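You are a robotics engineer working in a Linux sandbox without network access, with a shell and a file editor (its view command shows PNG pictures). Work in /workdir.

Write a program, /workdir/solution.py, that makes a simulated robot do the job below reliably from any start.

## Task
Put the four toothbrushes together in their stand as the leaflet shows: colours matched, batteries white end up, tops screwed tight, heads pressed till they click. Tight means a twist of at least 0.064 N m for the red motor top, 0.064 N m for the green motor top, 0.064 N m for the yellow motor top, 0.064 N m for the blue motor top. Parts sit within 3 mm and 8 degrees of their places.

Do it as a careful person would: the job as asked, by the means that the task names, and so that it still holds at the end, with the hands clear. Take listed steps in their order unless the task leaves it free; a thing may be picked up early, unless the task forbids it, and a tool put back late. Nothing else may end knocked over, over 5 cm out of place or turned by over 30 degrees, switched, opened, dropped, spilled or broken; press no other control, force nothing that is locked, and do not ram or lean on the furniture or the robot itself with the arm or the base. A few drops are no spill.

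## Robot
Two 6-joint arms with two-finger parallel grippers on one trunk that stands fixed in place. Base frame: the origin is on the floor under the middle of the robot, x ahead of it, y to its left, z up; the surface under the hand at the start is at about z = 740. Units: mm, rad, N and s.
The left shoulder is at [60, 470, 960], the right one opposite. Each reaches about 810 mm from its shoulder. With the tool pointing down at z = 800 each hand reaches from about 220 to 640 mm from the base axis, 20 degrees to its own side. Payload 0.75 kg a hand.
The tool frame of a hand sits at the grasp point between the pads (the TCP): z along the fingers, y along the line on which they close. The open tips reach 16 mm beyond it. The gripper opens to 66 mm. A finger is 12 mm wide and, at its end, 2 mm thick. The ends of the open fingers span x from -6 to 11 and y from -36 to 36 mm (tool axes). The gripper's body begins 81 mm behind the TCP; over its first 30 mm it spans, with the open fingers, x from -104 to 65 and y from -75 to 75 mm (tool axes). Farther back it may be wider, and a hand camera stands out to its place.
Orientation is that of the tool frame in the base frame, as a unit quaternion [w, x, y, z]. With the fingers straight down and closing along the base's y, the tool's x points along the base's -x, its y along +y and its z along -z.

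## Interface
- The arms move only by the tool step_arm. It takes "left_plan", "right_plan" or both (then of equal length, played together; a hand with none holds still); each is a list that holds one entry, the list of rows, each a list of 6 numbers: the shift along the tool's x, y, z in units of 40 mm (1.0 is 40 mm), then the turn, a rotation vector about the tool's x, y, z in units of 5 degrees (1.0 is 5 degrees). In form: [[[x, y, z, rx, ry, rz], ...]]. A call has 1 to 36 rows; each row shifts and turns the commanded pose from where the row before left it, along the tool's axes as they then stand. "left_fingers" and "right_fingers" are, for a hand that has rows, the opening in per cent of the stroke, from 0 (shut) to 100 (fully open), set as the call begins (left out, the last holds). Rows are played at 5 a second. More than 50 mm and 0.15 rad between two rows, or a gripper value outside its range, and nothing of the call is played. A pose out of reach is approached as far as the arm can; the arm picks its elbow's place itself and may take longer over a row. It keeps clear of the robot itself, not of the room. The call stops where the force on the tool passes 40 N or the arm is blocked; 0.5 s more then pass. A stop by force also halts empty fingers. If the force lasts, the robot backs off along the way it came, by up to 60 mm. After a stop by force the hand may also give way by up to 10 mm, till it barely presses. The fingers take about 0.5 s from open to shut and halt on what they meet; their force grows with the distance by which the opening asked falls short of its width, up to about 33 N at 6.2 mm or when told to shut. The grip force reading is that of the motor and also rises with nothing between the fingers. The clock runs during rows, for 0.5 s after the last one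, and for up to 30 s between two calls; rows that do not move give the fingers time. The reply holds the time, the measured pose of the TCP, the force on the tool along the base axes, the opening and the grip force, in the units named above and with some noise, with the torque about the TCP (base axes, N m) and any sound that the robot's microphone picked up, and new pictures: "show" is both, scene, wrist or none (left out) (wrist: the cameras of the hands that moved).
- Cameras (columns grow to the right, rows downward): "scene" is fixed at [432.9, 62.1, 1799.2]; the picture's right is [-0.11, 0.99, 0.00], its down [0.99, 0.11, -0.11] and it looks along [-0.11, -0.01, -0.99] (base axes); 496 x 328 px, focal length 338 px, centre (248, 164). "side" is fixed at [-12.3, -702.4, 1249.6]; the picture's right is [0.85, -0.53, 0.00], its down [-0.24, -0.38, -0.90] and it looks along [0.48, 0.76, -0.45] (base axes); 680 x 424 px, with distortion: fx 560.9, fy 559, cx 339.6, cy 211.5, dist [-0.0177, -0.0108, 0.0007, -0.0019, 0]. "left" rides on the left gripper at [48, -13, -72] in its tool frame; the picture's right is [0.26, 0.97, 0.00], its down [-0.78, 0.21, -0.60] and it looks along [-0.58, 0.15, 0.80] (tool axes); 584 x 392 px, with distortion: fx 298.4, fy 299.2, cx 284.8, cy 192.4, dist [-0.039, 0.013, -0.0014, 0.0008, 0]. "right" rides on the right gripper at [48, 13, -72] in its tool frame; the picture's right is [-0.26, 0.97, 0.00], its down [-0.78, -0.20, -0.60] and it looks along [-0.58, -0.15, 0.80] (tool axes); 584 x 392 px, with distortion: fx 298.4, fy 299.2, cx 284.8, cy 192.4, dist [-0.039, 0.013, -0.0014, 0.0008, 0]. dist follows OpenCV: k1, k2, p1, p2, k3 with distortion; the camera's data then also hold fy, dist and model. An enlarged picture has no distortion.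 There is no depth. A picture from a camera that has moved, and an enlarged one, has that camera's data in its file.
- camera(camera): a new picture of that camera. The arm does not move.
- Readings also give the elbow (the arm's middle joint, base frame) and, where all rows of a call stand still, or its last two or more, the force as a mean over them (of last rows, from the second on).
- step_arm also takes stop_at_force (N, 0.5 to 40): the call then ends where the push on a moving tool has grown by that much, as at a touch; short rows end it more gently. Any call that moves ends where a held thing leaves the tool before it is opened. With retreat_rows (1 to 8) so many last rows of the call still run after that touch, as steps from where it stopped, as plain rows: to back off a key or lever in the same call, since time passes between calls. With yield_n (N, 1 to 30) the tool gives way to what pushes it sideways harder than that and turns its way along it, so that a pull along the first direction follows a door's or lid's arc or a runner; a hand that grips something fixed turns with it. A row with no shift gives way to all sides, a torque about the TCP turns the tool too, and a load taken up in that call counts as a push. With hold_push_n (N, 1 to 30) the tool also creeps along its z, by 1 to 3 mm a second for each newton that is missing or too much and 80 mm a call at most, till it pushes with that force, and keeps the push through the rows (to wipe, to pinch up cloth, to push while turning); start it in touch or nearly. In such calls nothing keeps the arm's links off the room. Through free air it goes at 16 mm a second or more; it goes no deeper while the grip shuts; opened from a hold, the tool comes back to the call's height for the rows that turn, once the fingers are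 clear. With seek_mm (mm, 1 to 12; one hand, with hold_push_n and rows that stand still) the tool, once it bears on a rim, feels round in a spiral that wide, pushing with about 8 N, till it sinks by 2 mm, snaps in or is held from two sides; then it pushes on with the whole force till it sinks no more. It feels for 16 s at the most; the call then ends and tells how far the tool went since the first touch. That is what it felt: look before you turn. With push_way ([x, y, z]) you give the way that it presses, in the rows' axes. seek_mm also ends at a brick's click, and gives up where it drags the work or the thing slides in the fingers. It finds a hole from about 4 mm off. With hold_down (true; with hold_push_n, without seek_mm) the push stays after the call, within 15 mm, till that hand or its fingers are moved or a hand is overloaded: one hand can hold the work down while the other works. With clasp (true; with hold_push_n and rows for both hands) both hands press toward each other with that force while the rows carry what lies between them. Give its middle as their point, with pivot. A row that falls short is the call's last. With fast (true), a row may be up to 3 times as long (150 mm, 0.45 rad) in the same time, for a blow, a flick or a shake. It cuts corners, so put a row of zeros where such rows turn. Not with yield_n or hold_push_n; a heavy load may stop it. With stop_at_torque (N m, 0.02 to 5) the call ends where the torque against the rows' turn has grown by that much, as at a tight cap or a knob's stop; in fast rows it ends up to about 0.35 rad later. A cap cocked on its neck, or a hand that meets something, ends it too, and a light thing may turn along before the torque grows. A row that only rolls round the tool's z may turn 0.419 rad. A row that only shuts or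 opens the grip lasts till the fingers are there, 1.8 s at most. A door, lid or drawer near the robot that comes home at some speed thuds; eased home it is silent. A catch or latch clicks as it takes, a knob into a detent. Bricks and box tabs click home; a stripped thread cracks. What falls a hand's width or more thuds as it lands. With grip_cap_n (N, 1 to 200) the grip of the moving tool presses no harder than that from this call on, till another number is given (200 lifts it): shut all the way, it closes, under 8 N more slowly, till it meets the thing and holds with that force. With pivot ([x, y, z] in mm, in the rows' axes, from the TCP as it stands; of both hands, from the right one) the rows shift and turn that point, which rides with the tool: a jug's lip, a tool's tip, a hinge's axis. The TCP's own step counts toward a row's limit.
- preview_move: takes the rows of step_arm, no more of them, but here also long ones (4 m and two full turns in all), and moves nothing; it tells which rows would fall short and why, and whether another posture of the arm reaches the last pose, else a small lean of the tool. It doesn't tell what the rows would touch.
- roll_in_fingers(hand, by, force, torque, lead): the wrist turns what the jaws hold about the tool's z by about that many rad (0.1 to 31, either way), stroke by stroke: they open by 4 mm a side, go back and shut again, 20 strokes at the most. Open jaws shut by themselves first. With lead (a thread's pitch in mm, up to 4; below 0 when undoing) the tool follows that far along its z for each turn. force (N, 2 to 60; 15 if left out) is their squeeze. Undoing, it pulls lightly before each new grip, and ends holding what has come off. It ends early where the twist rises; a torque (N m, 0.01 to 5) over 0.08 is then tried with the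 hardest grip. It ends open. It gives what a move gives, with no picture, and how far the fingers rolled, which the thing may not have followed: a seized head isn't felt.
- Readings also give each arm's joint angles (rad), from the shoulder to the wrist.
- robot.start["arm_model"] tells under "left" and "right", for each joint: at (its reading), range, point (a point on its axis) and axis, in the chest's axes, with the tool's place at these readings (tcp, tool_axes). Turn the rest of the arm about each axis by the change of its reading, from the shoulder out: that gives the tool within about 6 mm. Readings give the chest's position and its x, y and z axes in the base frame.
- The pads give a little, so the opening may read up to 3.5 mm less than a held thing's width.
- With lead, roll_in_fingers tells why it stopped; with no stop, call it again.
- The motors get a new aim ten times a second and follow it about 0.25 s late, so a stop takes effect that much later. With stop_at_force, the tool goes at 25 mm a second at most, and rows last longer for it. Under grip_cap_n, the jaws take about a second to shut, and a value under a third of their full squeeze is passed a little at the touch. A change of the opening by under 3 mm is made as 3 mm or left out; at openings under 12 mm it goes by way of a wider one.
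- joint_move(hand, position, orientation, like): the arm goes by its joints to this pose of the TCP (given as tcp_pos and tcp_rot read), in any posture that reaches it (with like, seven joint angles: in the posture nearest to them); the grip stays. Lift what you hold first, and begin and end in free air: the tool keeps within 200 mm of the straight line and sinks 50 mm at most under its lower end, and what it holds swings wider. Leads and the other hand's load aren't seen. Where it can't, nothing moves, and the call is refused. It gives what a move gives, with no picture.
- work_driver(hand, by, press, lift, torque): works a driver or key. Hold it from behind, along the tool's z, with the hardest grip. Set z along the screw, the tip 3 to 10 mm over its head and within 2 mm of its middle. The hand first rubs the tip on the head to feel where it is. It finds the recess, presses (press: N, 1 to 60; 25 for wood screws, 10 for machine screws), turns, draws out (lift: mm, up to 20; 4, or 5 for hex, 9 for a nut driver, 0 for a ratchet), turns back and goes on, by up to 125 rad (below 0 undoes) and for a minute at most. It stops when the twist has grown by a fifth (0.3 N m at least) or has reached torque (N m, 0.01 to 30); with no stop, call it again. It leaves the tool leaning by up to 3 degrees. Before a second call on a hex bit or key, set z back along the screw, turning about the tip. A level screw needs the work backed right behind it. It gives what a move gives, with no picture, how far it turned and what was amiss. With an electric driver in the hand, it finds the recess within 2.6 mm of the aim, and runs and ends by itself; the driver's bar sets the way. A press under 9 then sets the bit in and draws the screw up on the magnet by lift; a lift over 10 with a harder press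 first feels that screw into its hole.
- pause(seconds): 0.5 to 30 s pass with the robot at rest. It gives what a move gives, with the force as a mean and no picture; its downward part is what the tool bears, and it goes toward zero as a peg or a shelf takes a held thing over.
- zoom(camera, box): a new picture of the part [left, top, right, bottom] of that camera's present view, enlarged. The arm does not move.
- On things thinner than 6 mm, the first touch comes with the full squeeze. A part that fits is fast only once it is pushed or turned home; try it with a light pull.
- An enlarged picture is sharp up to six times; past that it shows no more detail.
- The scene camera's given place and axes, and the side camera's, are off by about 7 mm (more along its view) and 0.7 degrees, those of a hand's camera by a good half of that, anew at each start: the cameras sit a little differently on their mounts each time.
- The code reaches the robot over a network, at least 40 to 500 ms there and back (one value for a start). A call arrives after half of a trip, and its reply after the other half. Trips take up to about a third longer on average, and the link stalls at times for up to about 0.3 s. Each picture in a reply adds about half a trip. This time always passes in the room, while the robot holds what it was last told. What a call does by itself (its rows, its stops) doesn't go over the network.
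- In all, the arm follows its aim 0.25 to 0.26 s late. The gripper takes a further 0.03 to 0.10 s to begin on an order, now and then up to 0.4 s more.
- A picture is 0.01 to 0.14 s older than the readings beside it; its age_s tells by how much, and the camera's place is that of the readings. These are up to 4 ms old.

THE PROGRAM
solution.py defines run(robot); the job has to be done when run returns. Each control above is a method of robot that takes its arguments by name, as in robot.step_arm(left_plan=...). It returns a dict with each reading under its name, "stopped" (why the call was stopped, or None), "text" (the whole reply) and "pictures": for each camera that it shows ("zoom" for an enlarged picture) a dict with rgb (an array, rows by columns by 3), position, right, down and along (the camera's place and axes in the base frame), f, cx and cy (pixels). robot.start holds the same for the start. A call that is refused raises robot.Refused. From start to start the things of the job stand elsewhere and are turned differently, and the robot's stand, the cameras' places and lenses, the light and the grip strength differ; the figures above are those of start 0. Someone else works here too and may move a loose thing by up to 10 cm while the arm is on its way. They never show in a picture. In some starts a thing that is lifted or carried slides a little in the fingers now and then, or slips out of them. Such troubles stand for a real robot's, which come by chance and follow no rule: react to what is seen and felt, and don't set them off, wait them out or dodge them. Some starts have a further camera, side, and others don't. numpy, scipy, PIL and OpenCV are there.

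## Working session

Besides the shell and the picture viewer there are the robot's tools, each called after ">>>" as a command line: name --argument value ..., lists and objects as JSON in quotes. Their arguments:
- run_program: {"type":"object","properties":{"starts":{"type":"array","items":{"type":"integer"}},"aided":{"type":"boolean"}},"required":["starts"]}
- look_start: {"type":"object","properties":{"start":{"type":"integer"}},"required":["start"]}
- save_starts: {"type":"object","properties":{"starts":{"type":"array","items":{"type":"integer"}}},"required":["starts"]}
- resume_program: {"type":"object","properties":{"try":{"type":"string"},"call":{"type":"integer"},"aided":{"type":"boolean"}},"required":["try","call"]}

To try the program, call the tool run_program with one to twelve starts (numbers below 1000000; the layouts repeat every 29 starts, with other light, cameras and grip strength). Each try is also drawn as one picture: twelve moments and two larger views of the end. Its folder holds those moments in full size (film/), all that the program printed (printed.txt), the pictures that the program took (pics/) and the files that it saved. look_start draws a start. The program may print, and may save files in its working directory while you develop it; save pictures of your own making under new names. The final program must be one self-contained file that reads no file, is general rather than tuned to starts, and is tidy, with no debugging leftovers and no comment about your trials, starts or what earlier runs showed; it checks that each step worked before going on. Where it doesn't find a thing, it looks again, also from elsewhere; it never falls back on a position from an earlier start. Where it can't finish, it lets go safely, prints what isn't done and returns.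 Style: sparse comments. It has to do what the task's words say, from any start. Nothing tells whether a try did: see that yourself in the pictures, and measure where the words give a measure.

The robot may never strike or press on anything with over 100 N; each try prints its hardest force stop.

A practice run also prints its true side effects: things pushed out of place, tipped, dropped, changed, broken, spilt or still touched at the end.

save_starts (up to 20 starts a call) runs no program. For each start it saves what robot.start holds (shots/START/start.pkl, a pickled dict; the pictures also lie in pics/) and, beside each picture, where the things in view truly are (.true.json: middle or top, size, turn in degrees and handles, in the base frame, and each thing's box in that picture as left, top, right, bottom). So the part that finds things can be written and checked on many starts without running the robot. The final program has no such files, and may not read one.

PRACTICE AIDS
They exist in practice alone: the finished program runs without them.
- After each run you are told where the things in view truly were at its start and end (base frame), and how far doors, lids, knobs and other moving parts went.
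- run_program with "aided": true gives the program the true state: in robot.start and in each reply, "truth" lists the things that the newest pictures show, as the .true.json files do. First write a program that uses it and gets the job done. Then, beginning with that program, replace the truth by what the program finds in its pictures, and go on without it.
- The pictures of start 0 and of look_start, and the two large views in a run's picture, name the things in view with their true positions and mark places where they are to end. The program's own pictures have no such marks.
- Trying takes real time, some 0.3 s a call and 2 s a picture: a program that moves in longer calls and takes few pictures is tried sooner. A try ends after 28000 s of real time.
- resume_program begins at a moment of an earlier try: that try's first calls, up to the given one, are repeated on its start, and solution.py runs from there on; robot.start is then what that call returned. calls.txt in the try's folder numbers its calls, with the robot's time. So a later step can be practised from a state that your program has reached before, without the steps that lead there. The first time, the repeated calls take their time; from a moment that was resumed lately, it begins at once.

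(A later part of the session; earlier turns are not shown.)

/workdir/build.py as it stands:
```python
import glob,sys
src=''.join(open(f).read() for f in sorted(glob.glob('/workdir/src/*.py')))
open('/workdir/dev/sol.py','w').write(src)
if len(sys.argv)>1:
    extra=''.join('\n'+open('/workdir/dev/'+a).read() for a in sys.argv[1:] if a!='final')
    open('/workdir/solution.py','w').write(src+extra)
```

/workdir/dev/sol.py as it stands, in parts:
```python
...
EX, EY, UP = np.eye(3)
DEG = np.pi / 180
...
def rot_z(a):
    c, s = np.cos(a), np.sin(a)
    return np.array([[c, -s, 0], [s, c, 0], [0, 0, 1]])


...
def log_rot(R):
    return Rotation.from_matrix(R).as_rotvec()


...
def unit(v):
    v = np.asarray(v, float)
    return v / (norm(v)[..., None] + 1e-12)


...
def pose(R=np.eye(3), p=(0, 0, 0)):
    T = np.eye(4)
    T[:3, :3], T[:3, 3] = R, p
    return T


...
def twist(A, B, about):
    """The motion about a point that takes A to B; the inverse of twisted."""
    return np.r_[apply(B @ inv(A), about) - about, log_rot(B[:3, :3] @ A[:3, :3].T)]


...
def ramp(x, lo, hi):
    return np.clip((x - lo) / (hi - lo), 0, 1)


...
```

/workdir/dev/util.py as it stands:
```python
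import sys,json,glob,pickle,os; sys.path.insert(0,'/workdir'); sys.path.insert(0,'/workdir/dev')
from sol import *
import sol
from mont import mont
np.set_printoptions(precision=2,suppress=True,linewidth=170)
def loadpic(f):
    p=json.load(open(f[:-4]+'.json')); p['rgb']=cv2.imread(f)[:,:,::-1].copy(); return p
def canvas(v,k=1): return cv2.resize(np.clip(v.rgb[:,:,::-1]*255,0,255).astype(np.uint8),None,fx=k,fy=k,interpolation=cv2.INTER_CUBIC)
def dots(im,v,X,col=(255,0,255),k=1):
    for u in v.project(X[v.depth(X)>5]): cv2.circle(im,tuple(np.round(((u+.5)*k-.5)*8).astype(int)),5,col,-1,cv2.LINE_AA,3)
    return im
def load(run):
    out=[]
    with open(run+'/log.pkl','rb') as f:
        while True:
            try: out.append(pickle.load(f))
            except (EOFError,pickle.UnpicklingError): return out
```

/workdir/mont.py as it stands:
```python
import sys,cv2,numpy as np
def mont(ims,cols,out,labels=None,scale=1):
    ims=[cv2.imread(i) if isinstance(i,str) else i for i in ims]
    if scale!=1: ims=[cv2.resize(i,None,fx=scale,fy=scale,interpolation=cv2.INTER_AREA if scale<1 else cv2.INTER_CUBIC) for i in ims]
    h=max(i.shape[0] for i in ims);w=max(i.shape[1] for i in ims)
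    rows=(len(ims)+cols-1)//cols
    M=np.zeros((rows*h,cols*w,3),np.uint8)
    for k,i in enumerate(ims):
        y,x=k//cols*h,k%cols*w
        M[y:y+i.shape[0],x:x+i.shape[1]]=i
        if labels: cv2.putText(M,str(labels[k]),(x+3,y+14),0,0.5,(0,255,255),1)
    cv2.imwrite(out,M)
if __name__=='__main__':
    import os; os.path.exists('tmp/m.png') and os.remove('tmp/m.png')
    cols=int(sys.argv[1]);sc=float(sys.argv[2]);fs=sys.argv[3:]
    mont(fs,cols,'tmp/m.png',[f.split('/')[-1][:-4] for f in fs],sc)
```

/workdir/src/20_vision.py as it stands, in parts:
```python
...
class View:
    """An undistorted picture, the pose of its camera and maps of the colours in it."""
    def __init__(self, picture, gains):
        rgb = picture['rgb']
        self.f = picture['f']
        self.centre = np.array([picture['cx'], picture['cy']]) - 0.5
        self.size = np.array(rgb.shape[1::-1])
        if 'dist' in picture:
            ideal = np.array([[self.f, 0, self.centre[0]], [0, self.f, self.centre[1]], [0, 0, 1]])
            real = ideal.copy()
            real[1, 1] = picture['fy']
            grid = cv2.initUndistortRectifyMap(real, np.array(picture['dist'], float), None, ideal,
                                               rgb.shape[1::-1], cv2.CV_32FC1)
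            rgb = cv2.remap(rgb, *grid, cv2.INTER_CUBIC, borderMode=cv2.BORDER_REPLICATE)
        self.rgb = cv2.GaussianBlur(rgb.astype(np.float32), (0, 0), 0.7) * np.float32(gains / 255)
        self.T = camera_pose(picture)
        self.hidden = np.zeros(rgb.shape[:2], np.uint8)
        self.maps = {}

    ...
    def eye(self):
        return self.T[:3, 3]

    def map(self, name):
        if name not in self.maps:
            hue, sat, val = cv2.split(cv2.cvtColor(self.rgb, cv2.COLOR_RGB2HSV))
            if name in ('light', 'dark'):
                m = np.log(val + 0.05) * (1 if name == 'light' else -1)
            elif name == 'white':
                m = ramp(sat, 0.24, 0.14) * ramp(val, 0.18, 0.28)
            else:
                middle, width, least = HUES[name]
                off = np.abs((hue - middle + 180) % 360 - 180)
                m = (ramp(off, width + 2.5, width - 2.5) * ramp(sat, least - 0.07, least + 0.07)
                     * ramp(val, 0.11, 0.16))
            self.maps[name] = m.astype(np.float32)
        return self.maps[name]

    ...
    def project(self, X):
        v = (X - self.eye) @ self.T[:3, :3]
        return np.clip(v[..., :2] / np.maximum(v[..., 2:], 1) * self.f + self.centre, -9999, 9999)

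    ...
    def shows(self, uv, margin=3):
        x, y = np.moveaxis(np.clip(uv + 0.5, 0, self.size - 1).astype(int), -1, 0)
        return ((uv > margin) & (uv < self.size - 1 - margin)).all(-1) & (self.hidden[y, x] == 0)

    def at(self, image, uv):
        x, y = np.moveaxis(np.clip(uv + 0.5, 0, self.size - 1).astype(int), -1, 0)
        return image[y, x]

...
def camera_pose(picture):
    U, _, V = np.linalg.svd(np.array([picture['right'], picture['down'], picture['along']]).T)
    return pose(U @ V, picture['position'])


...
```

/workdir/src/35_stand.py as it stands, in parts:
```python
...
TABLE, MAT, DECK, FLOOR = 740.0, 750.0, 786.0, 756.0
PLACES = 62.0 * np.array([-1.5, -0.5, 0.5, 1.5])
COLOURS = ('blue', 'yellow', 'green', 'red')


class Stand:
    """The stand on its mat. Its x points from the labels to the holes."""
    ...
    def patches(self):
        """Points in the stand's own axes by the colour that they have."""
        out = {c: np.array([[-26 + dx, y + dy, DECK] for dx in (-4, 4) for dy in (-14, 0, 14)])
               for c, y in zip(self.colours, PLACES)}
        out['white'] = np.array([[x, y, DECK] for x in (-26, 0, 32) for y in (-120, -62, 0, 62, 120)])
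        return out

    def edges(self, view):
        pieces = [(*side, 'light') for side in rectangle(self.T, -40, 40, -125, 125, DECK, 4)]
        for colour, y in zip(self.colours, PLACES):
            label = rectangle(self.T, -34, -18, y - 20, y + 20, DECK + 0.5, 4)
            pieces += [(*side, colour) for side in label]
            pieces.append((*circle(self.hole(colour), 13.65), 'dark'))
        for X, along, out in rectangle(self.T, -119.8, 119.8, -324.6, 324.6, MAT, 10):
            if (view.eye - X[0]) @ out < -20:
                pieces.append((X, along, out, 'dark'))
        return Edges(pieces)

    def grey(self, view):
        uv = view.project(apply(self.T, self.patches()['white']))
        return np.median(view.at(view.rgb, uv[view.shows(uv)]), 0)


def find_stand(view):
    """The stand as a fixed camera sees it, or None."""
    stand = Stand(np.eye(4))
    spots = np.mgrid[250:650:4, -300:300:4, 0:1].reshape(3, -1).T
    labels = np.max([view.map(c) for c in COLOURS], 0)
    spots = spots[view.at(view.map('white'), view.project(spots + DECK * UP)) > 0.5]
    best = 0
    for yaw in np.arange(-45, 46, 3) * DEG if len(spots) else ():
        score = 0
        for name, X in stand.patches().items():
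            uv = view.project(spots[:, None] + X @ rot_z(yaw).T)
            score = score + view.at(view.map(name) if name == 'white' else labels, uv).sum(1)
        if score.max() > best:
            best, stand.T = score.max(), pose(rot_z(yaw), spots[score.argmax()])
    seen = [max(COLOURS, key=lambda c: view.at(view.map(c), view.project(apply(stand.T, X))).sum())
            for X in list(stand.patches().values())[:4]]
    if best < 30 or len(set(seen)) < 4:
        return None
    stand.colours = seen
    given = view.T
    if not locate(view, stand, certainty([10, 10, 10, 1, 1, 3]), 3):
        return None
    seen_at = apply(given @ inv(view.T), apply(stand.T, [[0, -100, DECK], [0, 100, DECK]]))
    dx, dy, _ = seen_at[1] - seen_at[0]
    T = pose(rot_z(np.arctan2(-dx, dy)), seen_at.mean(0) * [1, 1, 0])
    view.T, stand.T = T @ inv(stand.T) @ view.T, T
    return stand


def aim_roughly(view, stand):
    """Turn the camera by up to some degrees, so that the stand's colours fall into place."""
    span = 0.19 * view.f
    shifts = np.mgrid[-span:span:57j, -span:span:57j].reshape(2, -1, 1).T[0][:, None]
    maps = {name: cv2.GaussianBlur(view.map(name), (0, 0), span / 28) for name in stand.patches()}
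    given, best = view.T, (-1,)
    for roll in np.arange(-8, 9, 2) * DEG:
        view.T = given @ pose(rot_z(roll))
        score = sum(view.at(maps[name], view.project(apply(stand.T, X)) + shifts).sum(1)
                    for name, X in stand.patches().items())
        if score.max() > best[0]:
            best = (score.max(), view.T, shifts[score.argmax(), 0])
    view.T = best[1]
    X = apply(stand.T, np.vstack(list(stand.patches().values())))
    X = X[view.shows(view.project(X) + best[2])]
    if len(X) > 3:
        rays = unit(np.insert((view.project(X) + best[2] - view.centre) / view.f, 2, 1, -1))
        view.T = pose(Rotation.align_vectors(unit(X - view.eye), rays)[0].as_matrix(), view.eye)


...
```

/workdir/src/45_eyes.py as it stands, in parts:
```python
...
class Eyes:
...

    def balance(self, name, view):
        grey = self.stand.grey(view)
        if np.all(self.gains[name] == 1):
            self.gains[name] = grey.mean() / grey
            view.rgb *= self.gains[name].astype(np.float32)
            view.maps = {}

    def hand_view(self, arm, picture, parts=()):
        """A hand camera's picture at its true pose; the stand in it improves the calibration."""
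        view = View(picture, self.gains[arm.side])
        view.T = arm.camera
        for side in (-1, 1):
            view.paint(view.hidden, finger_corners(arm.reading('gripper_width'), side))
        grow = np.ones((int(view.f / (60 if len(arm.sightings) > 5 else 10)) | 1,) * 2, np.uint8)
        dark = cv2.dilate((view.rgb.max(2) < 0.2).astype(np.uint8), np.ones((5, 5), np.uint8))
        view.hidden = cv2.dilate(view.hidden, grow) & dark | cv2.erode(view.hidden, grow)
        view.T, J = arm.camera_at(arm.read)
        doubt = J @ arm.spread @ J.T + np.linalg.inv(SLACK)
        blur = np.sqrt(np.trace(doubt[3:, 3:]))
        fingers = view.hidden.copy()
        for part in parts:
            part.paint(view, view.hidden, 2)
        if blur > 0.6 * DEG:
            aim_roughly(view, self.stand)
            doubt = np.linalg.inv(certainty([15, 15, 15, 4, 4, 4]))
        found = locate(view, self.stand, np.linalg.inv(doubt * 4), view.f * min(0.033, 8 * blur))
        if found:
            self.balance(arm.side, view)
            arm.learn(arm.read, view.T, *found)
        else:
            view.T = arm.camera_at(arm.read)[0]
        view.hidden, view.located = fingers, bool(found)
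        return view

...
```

View /workdir/tmp/m.png

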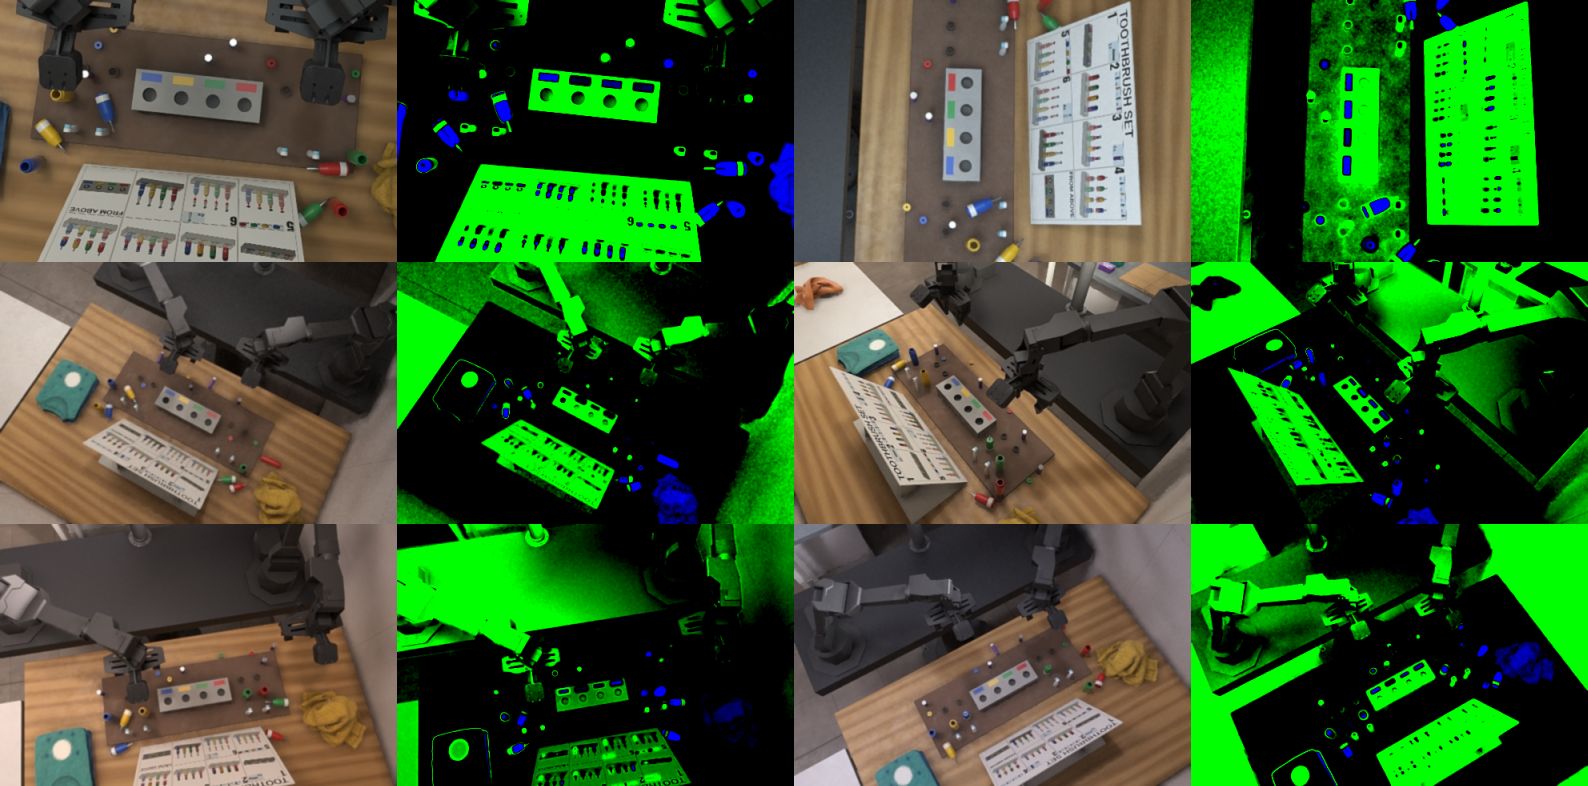

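```bash
cd /workdir && python3 - <<'E'
import re
s=open('src/35_stand.py').read()
a=s.index('def find_stand'); b=s.index('    given = view.T\n    if not locate')
s=s[:a]+'''def find_stand(view):
    """The stand as a fixed camera sees it, or None. Corrects that camera's colours and pose."""
    stand, best = Stand(np.eye(4)), 0.4
    tone = np.log(view.rgb + 0.03)
    spots = np.mgrid[250:650:4, -300:300:4, 0:1].reshape(3, -1).T
    uv = view.project(spots + DECK * UP)
    spots = spots[view.shows(uv) & (view.at(view.map('vivid'), uv) < 0.35)]
    for yaw in np.arange(-45, 46, 3) * DEG if len(spots) else ():
        *labels, deck = (view.at(tone, view.project(spots[:, None] + X @ rot_z(yaw).T))
                         for X in stand.patches().values())
        tints = (np.mean(labels, 2) - deck.mean(1)) @ TINTS.T
        score = np.minimum(tints.max(0), 0.3).sum(1) - deck.std(1).sum(1) - np.std(labels, 2).mean((0, 2))
        if score.max() > best:
            best, found = score.max(), (yaw, spots[score.argmax()], tints[:, score.argmax()].argmax(1))
    if best == 0.4 or len(set(found[2])) < 4:
        return None
    stand.T, stand.colours = pose(rot_z(found[0]), found[1]), [COLOURS[k] for k in found[2]]
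    view.balance(stand.grey(view))
'''+s[b:]
s=s.replace("COLOURS = ('blue', 'yellow', 'green', 'red')\n","COLOURS = ('blue', 'yellow', 'green', 'red')\nTINTS = unit([[-0.6, -0.2, 0.8], [0.55, 0.25, -0.8], [-0.6, 0.8, -0.2], [0.8, -0.4, -0.4]])\n")
s=s.replace("pieces += [(*side, colour) for side in label]","pieces += [(*side, 'vivid') for side in label]")
s=s.replace("""    maps = {name: cv2.GaussianBlur(view.map(name), (0, 0), span / 28) for name in stand.patches()}
""","""    tone = np.log(view.rgb + 0.03)
    maps = {name: ramp(tone @ np.float32(tint), 0.15, 0.4) for name, tint in zip(COLOURS, TINTS)}
    maps['white'] = view.map('white')
    maps = {name: cv2.GaussianBlur(m, (0, 0), span / 28) for name, m in maps.items()}
""")
open('src/35_stand.py','w').write(s)
s=open('src/20_vision.py').read()
s=s.replace("""            elif name == 'white':""","""            elif name == 'vivid':
                m = sat
            elif name == 'white':""")
s=s.replace("""    def map(self, name):""","""    def balance(self, grey):
        self.gains = self.gains * grey.mean() / grey
        self.rgb, self.maps = self.rgb * np.float32(grey.mean() / grey), {}

    def map(self, name):""")
s=s.replace("        self.T = camera_pose(picture)\n","        self.T, self.gains = camera_pose(picture), gains\n")
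open('src/20_vision.py','w').write(s)
s=open('src/45_eyes.py').read()
a=s.index('    def balance'); b=s.index('    def hand_view')
s=s[:a]+s[b:]
s=s.replace("            self.balance(arm.side, view)\n","""            if not arm.sightings:
                view.balance(self.stand.grey(view))
                self.gains[arm.side] = view.gains
""")
open('src/45_eyes.py','w').write(s)
E
python3 build.py && cat > tmp/t1.py <<'E'
import sys,time; sys.path.insert(0,'/workdir/dev')
from util import *
for f in ['runs/004_start0/pics/007_zoom.png','runs/006_start58/pics/010_zoom.png']+[glob.glob(f'shots/{s}/pics/*scene.png')[0] for s in range(29)]:
    v=View(loadpic(f),np.ones(3)); t=time.time(); T0=v.T
    st=find_stand(v)
    print(f[:22], None if st is None else (st.T[:2,3].round(1),(log_rot(st.T[:3,:3])/DEG)[2].round(1),''.join(c[0] for c in st.colours),v.gains,twist(T0,v.T,v.eye)[:3].round()),round(time.time()-t,2))
E
python3 tmp/t1.py
```

```text
runs/004_start0/pics/0 (array([426.7,   6. ]), np.float64(0.1), 'bygr', array([0.99, 0.98, 1.03]), array([ 8., -3., -6.])) 1.49
runs/006_start58/pics/ (array([427.5,  16. ]), np.float64(-1.2), 'bygr', array([1.05, 0.99, 0.96]), array([ -8.,  -3., -15.])) 1.5
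shots/0/pics/000_scene (array([426.7,   5.9]), np.float64(0.1), 'bygr', array([0.98, 0.98, 1.03]), array([ 6., -2., -6.])) 1.44
shots/1/pics/000_scene (array([478. ,   6.4]), np.float64(-0.5), 'bygr', array([0.93, 1.01, 1.07]), array([-5.,  9., -2.])) 0.54
shots/2/pics/000_scene (array([434.3,  60.5]), np.float64(-0.1), 'bygr', array([0.94, 1.  , 1.07]), array([ 4.,  0., -1.])) 0.68
shots/3/pics/000_scene (array([415.2, 112.5]), np.float64(-0.4), 'bygr', array([0.9 , 1.02, 1.1 ]), array([-7.,  5.,  7.])) 0.62
shots/4/pics/000_scene (array([437.,  64.]), np.float64(-0.2), 'bygr', array([0.95, 0.99, 1.06]), array([-3.,  2.,  3.])) 0.74
shots/5/pics/000_scene None 0.86
shots/6/pics/000_scene None 0.72
shots/7/pics/000_scene None 1.19
shots/8/pics/000_scene (array([475.7,   5.7]), np.float64(0.8), 'bygr', array([0.97, 0.99, 1.04]), array([3., 7., 2.])) 1.35
shots/9/pics/000_scene None 1.08
shots/10/pics/000_scen (array([369.3,  -7.3]), np.float64(0.5), 'bygr', array([0.98, 0.98, 1.04]), array([  6.,  -6., -17.])) 1.43
shots/11/pics/000_scen (array([416.6,  73.3]), np.float64(-0.9), 'bygr', array([0.99, 0.99, 1.02]), array([-9., 14., -4.])) 1.23
shots/12/pics/000_scen (array([430.4,   6.7]), np.float64(1.0), 'bygr', array([0.95, 0.99, 1.06]), array([-3.,  8.,  1.])) 1.08
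shots/13/pics/000_scen None 1.19
shots/14/pics/000_scen (array([420.5,   7.3]), np.float64(0.0), 'bygr', array([0.96, 0.99, 1.05]), array([-2.,  1.,  4.])) 1.18
shots/15/pics/000_scen None 0.48
shots/16/pics/000_scen (array([475.3,   1.2]), np.float64(0.1), 'bygr', array([1.  , 0.99, 1.01]), array([  1.,  -5., -16.])) 1.11
shots/17/pics/000_scen (array([503.6,  16.9]), np.float64(-0.0), 'bygr', array([0.98, 1.03, 0.99]), array([ 4., 11.,  1.])) 1.2
shots/18/pics/000_scen (array([479.2,  16.8]), np.float64(-0.1), 'bygr', array([0.98, 1.  , 1.02]), array([3., 5., 1.])) 1.23
shots/19/pics/000_scen (array([420.9,  68.9]), np.float64(0.2), 'bygr', array([0.98, 1.  , 1.03]), array([-13.,   5.,  -0.])) 1.14
shots/20/pics/000_scen (array([479.2,   2. ]), np.float64(0.3), 'bygr', array([0.97, 0.99, 1.04]), array([-5., -4., -7.])) 0.91
shots/21/pics/000_scen None 0.55
shots/22/pics/000_scen None 1.18
shots/23/pics/000_scen (array([466.5,   5.2]), np.float64(0.5), 'bygr', array([0.92, 1.  , 1.08]), array([-9.,  1.,  4.])) 0.26
shots/24/pics/000_scen (array([469.5,  15.5]), np.float64(0.3), 'bygr', array([0.99, 1.01, 1.  ]), array([ -8.,   9., -22.])) 1.24
shots/25/pics/000_scen None 1.33
shots/26/pics/000_scen None 0.83
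shots/27/pics/000_scen None 0.5
shots/28/pics/000_scen (array([468.9,  14.3]), np.float64(0.4), 'bygr', array([0.97, 1.01, 1.01]), array([-6.,  7.,  4.])) 1.01
```

```bash
cd /workdir && python3 mont.py 4 0.9 $(for s in 5 6 7 9 13 15 21 22 25 26 27; do ls shots/$s/pics/*scene.png; done)
```

```text
(no output)
```

View /workdir/tmp/m.png

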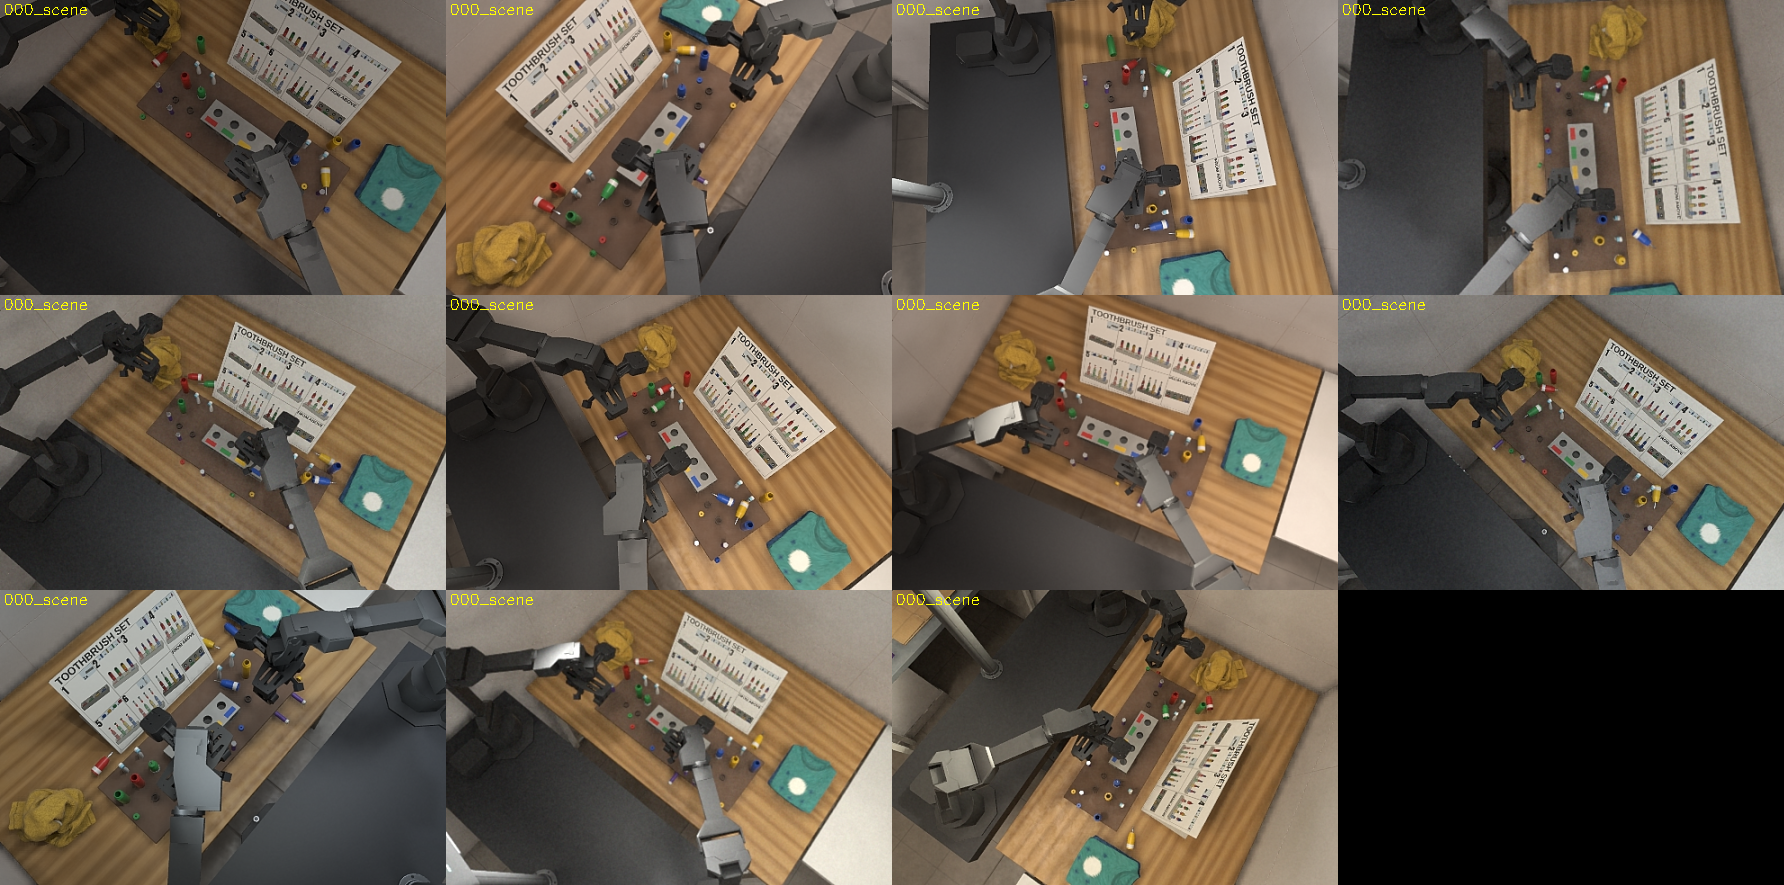

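```bash
cd /workdir && python3 build.py log.py exp.py e1.py && echo ok
```

```text
ok
```

>>> run_program --starts '[5,6]'

```text
start 5: the program ran to its end; ended at 168 s after 90 calls; force stops 0; side effects: none; picture: runs/008_start5/film.png
truly, at the start (base frame, mm): red brush handle middle [455.0, 293.0, 790.0], turned -90.0 degrees; purple battery middle [390.0, 351.0, 775.0], turned 71.0 degrees; red name ring middle [329.0, 187.0, 754.0], turned 79.0 degrees; green brush handle middle [584.0, 336.0, 780.0], turned 56.0 degrees; purple battery middle [355.0, 275.0, 775.0], turned -173.0 degrees; green name ring middle [290.0, 342.0, 744.0], turned 89.0 degrees; yellow brush handle middle [568.0, -181.0, 780.0], turned -109.0 degrees; purple battery middle [338.0, -2.0, 775.0], turned -130.0 degrees; yellow name ring middle [413.0, -185.0, 754.0], turned -3.0 degrees; blue brush handle middle [594.0, -229.0, 780.0], turned 161.0 degrees; purple battery middle [421.0, -230.0, 775.0], turned 78.0 degrees; blue name ring middle [398.0, -278.0, 744.0], turned -32.0 degrees; red motor top middle [486.0, 422.0, 753.0], turned 89.0 degrees; white brush head middle [513.0, 233.0, 784.0], turned -90.0 degrees; green motor top middle [455.0, 233.0, 790.0], turned -90.0 degrees; white brush head middle [513.0, 293.0, 784.0], turned -90.0 degrees
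truly, at the end (base frame, mm): red brush handle middle [455.0, 293.0, 790.0], turned -90.0 degrees; purple battery middle [390.0, 351.0, 775.0], turned 71.0 degrees; red name ring middle [329.0, 187.0, 754.0], turned 79.0 degrees; green brush handle middle [584.0, 336.0, 780.0], turned 56.0 degrees; purple battery middle [355.0, 275.0, 775.0], turned -173.0 degrees; green name ring middle [290.0, 342.0, 744.0], turned 89.0 degrees; yellow brush handle middle [568.0, -181.0, 780.0], turned -109.0 degrees; purple battery middle [338.0, -2.0, 775.0], turned -130.0 degrees; yellow name ring middle [413.0, -185.0, 754.0], turned -3.0 degrees; blue brush handle middle [594.0, -229.0, 780.0], turned 161.0 degrees; purple battery middle [421.0, -230.0, 775.0], turned 78.0 degrees; blue name ring middle [398.0, -278.0, 744.0], turned -32.0 degrees; red motor top middle [486.0, 422.0, 753.0], turned 89.0 degrees; white brush head middle [513.0, 233.0, 784.0], turned -90.0 degrees; green motor top middle [455.0, 233.0, 790.0], turned -90.0 degrees; white brush head middle [513.0, 293.0, 784.0], turned -90.0 degrees

start 6: the program ran to its end; ended at 128 s after 63 calls; force stops 0; side effects: none; picture: runs/008_start6/film.png
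truly, at the start (base frame, mm): red brush handle middle [613.0, 262.0, 780.0], turned 166.0 degrees; purple battery middle [362.0, -53.0, 775.0], turned -99.0 degrees; red name ring middle [439.0, 298.0, 754.0], turned -101.0 degrees; green brush handle middle [526.0, 297.0, 790.0], turned -123.0 degrees; purple battery middle [387.0, 176.0, 775.0], turned 63.0 degrees; green name ring middle [439.0, 340.0, 749.0], turned 25.0 degrees; yellow brush handle middle [637.0, -286.0, 780.0], turned -45.0 degrees; purple battery middle [363.0, -11.0, 775.0], turned -97.0 degrees; yellow name ring middle [360.0, -225.0, 754.0], turned -55.0 degrees; blue brush handle middle [505.0, -287.0, 790.0], turned -90.0 degrees; purple battery middle [321.0, 17.0, 747.0], turned 93.0 degrees; blue name ring middle [488.0, -241.0, 754.0], turned -140.0 degrees; red motor top middle [614.0, 313.0, 753.0], turned -87.0 degrees; white brush head middle [563.0, 183.0, 784.0], turned -90.0 degrees; green motor top middle [504.0, 194.0, 763.0], turned 93.0 degrees; white brush head middle [563.0, 243.0, 784.0], turned -90.0 degrees
truly, at the end (base frame, mm): red brush handle middle [613.0, 262.0, 780.0], turned 166.0 degrees; purple battery middle [362.0, -53.0, 775.0], turned -99.0 degrees; red name ring middle [439.0, 298.0, 754.0], turned -101.0 degrees; green brush handle middle [526.0, 297.0, 790.0], turned -123.0 degrees; purple battery middle [387.0, 176.0, 775.0], turned 63.0 degrees; green name ring middle [439.0, 340.0, 749.0], turned 25.0 degrees; yellow brush handle middle [637.0, -286.0, 780.0], turned -45.0 degrees; purple battery middle [363.0, -11.0, 775.0], turned -97.0 degrees; yellow name ring middle [360.0, -225.0, 754.0], turned -55.0 degrees; blue brush handle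 middle [505.0, -287.0, 790.0], turned -90.0 degrees; purple battery middle [321.0, 17.0, 747.0], turned 93.0 degrees; blue name ring middle [488.0, -241.0, 754.0], turned -140.0 degrees; red motor top middle [614.0, 313.0, 753.0], turned -87.0 degrees; white brush head middle [563.0, 183.0, 784.0], turned -90.0 degrees; green motor top middle [504.0, 194.0, 763.0], turned 93.0 degrees; white brush head middle [563.0, 243.0, 784.0], turned -90.0 degrees
```

```bash
cd /workdir && cut -c1-200 runs/008_start5/log.txt; head -40 runs/008_start6/log.txt | cut -c1-200
```

```text
[4] stand [431.14  54.74   0.  ] [0.   0.   0.61] ['blue', 'yellow', 'green', 'red']
[5] left True innov [ 5.8  -4.71  2.25] [0.25 0.68 3.03] z 999.49
[6] left True innov [ 0.5  -1.01  1.35] [-0.18 -0.3  -0.04] z 954.07
[7] left True innov [ 3.44 -2.02  1.27] [-0.02  0.39  0.05] z 953.65
[8] left True innov [ 1.64  0.34 -0.04] [0.17 0.27 0.18] z 896.6
[9] left True innov [1.4  2.63 0.37] [-0.11  0.3   0.19] z 909.06
[10] left True innov [2.3  2.5  1.69] [ 0.    0.61 -0.08] z 876.88
[11] left True innov [-0.53 -0.16 -0.73] [ 0.22 -0.29  0.08] z 899.04
[12] left True innov [-0.91  0.15 -0.32] [ 0.15 -0.12  0.04] z 921.77
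[12] fix [ 5.55 -7.23  1.5 ] [-0.76 -0.35  0.41  0.38  0.9   2.09  0.    0.02  0.    0.17 -0.24 -0.11] [ 0.67  0.1  -3.58] [ 0.23 -0.2  -0.22]
[13] swing [ 1.41 -0.17  3.28] [-0.14 -0.45  0.1 ]
[19]  settle [[-1.2, 0.1, -0.3], [0.5, -0.1, -2.0], [-0.2, -0.9, 1.0], [-0.6, 0.2, -0.5], [-0.7, 0.6, -2.2], [-0.2, -0.1, -0.3]]
[20]   True innov [ 0.38 -0.23  0.82] [ 0.06 -0.01  0.03]
[21]   down20 [-1.17  0.88 -0.82]
[22]   up12 [ 1.18 -1.35  0.32]
[24] swing [-0.63  0.36  0.47] [-0.08  0.19 -0.02]
[27]  settle [[-1.0, -0.3, -1.1], [0.6, 0.4, 0.4], [-0.0, 0.2, 1.0]]
[28]   True innov [0.06 0.01 0.42] [-0.07 -0.16  0.03]
[29]   down20 [-0.56  0.63 -1.33]
[30]   up12 [ 0.96 -0.95  0.65]
[32] swing [-0.64 -0.12  2.64] [-0.47 -0.19  0.02]
[34]  settle [[-0.9, 1.0, -2.3], [0.1, -0.0, 0.8]]
[35]   True innov [-0.01 -0.11  0.22] [-0.05 -0.14  0.03]
[36]   down20 [-0.28  0.61 -0.59]
[37]   up12 [ 1.07  0.08 -1.15]
[39] swing [-1.11  0.12 -2.67] [ 0.08 -0.28 -0.34]
[40]  settle [[-0.0, 0.0, 0.7]]
[41]   False innov [ 0. -0.  0.] [0. 0. 0.]
[42]   down20 [0.76 0.09 0.51]
[43]   up12 [ 0.11  0.02 -1.27]
[45] swing [-0.92  1.52 -2.14] [ 0.36  0.16 -0.49]
[53]  settle [[-0.2, 0.4, 0.2], [-0.1, -1.0, 1.2], [0.6, -1.0, 0.6], [0.5, 1.2, -0.1], [-0.5, 0.2, 0.7], [-0.2, -0.6, 0.9], [-0.3, 0.3, -0.6]]
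[54]   False innov [ 0. -0. -0.] [0. 0. 0.]
[55]   down20 [ 0.05 -0.76  2.29]
[56]   up12 [ 0.44  0.43 -1.33]
[58] unreachable 0 330 10 0 0
[58] unreachable 60 260 0 0 -50
[59] right True innov [ 9.1  -9.75  0.71] [0.48 1.   1.32] z 949.42
[59] unreachable 30 260 35 -50 0
[60] right True innov [ 1.4  -1.63 -1.48] [0.31 0.69 0.34] z 910.43
[61] right True innov [ 0.93  1.45 -1.69] [-0.51  0.27  0.27] z 870.71
[62] right True innov [-2.06  2.63 -1.11] [-0.28 -0.16 -0.07] z 904.93
[63] right True innov [-1.52 -0.49 -0.67] [-0.19 -0.29 -0.09] z 925.22
[63] fix [16.15 -8.4  -0.05] [ 0.42 -0.55  0.63  1.11  0.33 -0.94  0.    0.01  0.01  0.03 -0.32 -0.12] [-1.4  -2.19 -1.41] [-0.1  0.  -0. ]
[63] unreach
[63] unreach
[63] unreach
[64] swing [-0.96  0.36  0.08] [-0.15 -0.41  0.13]
[72]  settle [[-0.7, 0.6, 2.2], [0.7, 0.3, 0.0], [0.6, -0.2, 1.0], [0.4, -0.3, -1.5], [-0.6, 0.2, -0.8], [0.1, 1.5, 5.9], [0.3, -0.4, -5.0]]
[73]   False innov [ 0. -0.  0.] [0. 0. 0.]
[74]   down20 [-0.25  0.68  1.04]
[75]   up12 [-0.41 -0.77 -3.5 ]
[77] swing [-0.24 -0.3   2.58] [ 0.51 -0.06 -0.08]
[85]  settle [[-0.1, -0.1, -1.9], [0.1, -0.4, 0.2], [0.6, -0.1, 1.1], [0.1, -0.5, -4.8], [0.1, 0.3, 3.3], [-0.4, 0.1, -2.2], [-0.0, 0.7, 4.3]]
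[86]   False innov [ 0. -0. -0.] [0. 0. 0.]
[87]   down20 [0.07 1.42 2.87]
[88]   up12 [ 0.18 -0.39 -3.37]
[4] stand [472.61   4.05   0.  ] [0.  0.  0.7] ['blue', 'yellow', 'green', 'red']
[4] unreachable 0 330 10 0 0
[4] unreachable 60 260 0 0 -50
[5] left True innov [-5.24 -2.85  7.24] [-1.46  1.97  2.29] z 953.92
[5] unreachable 30 260 35 -50 0
[6] left True innov [-1.59  2.15 -1.06] [-0.07 -0.59 -0.32] z 905.95
[7] left True innov [ 1.46 -2.29 -0.42] [ 0.36 -0.19 -0.38] z 867.95
[8] left True innov [-4.06 -2.04 -1.73] [ 0.   -0.07  0.06] z 895.33
[9] left True innov [-0.93 -0.06 -0.24] [ 0.03 -0.19  0.05] z 920.02
[9] fix [-5.65 -6.6  -0.54] [-1.16 -0.27 -0.04  1.85  0.59  1.02  0.    0.01  0.02 -0.45 -0.23 -0.05] [-1.38  2.2  -5.09] [-0.   -0.49 -0.37]
[9] unreach
[10] swing [-0.32 -0.5   5.78] [-0.14 -0.3   0.13]
[18]  settle [[-1.0, 0.8, -4.1], [-0.4, -0.1, 1.0], [1.1, -1.0, -3.3], [1.2, -0.9, 4.8], [0.1, 0.4, -0.4], [-0.2, 1.0, -3.6], [0.3, 0.5, 3.2]]
[19]   True innov [-0.13 -0.25  0.51] [-0.12 -0.03  0.05]
[20]   down20 [ 2.01 -1.99  1.44]
[21]   up12 [ 0.13 -0.18 -4.01]
[22] unreach
[23] swing [-1.69  0.7  -5.49] [ 0.33  0.25 -0.22]
[27]  settle [[1.4, -0.3, 2.3], [1.5, 0.5, 1.1], [1.4, -0.3, 1.1], [-0.3, 0.1, -1.1]]
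[28]   False innov [-0. -0.  0.] [0. 0. 0.]
[29]   down20 [-0.18  0.56  0.1 ]
[30]   up12 [-1.27 -2.03 -0.02]
[32] swing [-1.73  0.71 -4.6 ] [ 0.75  0.29 -0.22]
[33]  settle [[-0.1, 0.2, 1.5]]
[34]   False innov [ 0. -0.  0.] [0. 0. 0.]
[35]   down20 [ 1.52 -0.94  1.82]
[36]   up12 [-1.5   0.82 -3.31]
[38] unreachable 0 330 10 0 0
[38] unreachable 60 260 0 0 -50
[39] right True innov [ 1.23 -6.13 -2.93] [2.49 2.05 2.12] z 948.51
[39] unreachable 30 260 35 -50 0
[40] right True innov [ 4.38 -0.95  2.55] [0.34 0.38 0.29] z 913.63
[41] right True innov [ 3.04 -0.28 -0.02] [-0.61 -0.14  0.04] z 870.41
[42] right True innov [-1.55  2.02 -0.11] [ 0.07  0.15 -0.03] z 905.17
[43] right True innov [-0.36 -0.17 -0.52] [-0.04 -0.22 -0.09] z 928.41
[43] fix [  5.02 -12.93  -1.24] [-0.09 -0.48  0.36  3.32  0.06 -2.24  0.    0.01 -0.03 -0.35 -0.2  -0.14] [1.81 0.71 4.88] [ 0.   -0.03 -0.11]
[43] unreach
[43] unreach
[43] unreach
[44] swing [-0.04 -0.17  3.79] [ 0.33 -0.19 -0.2 ]
```

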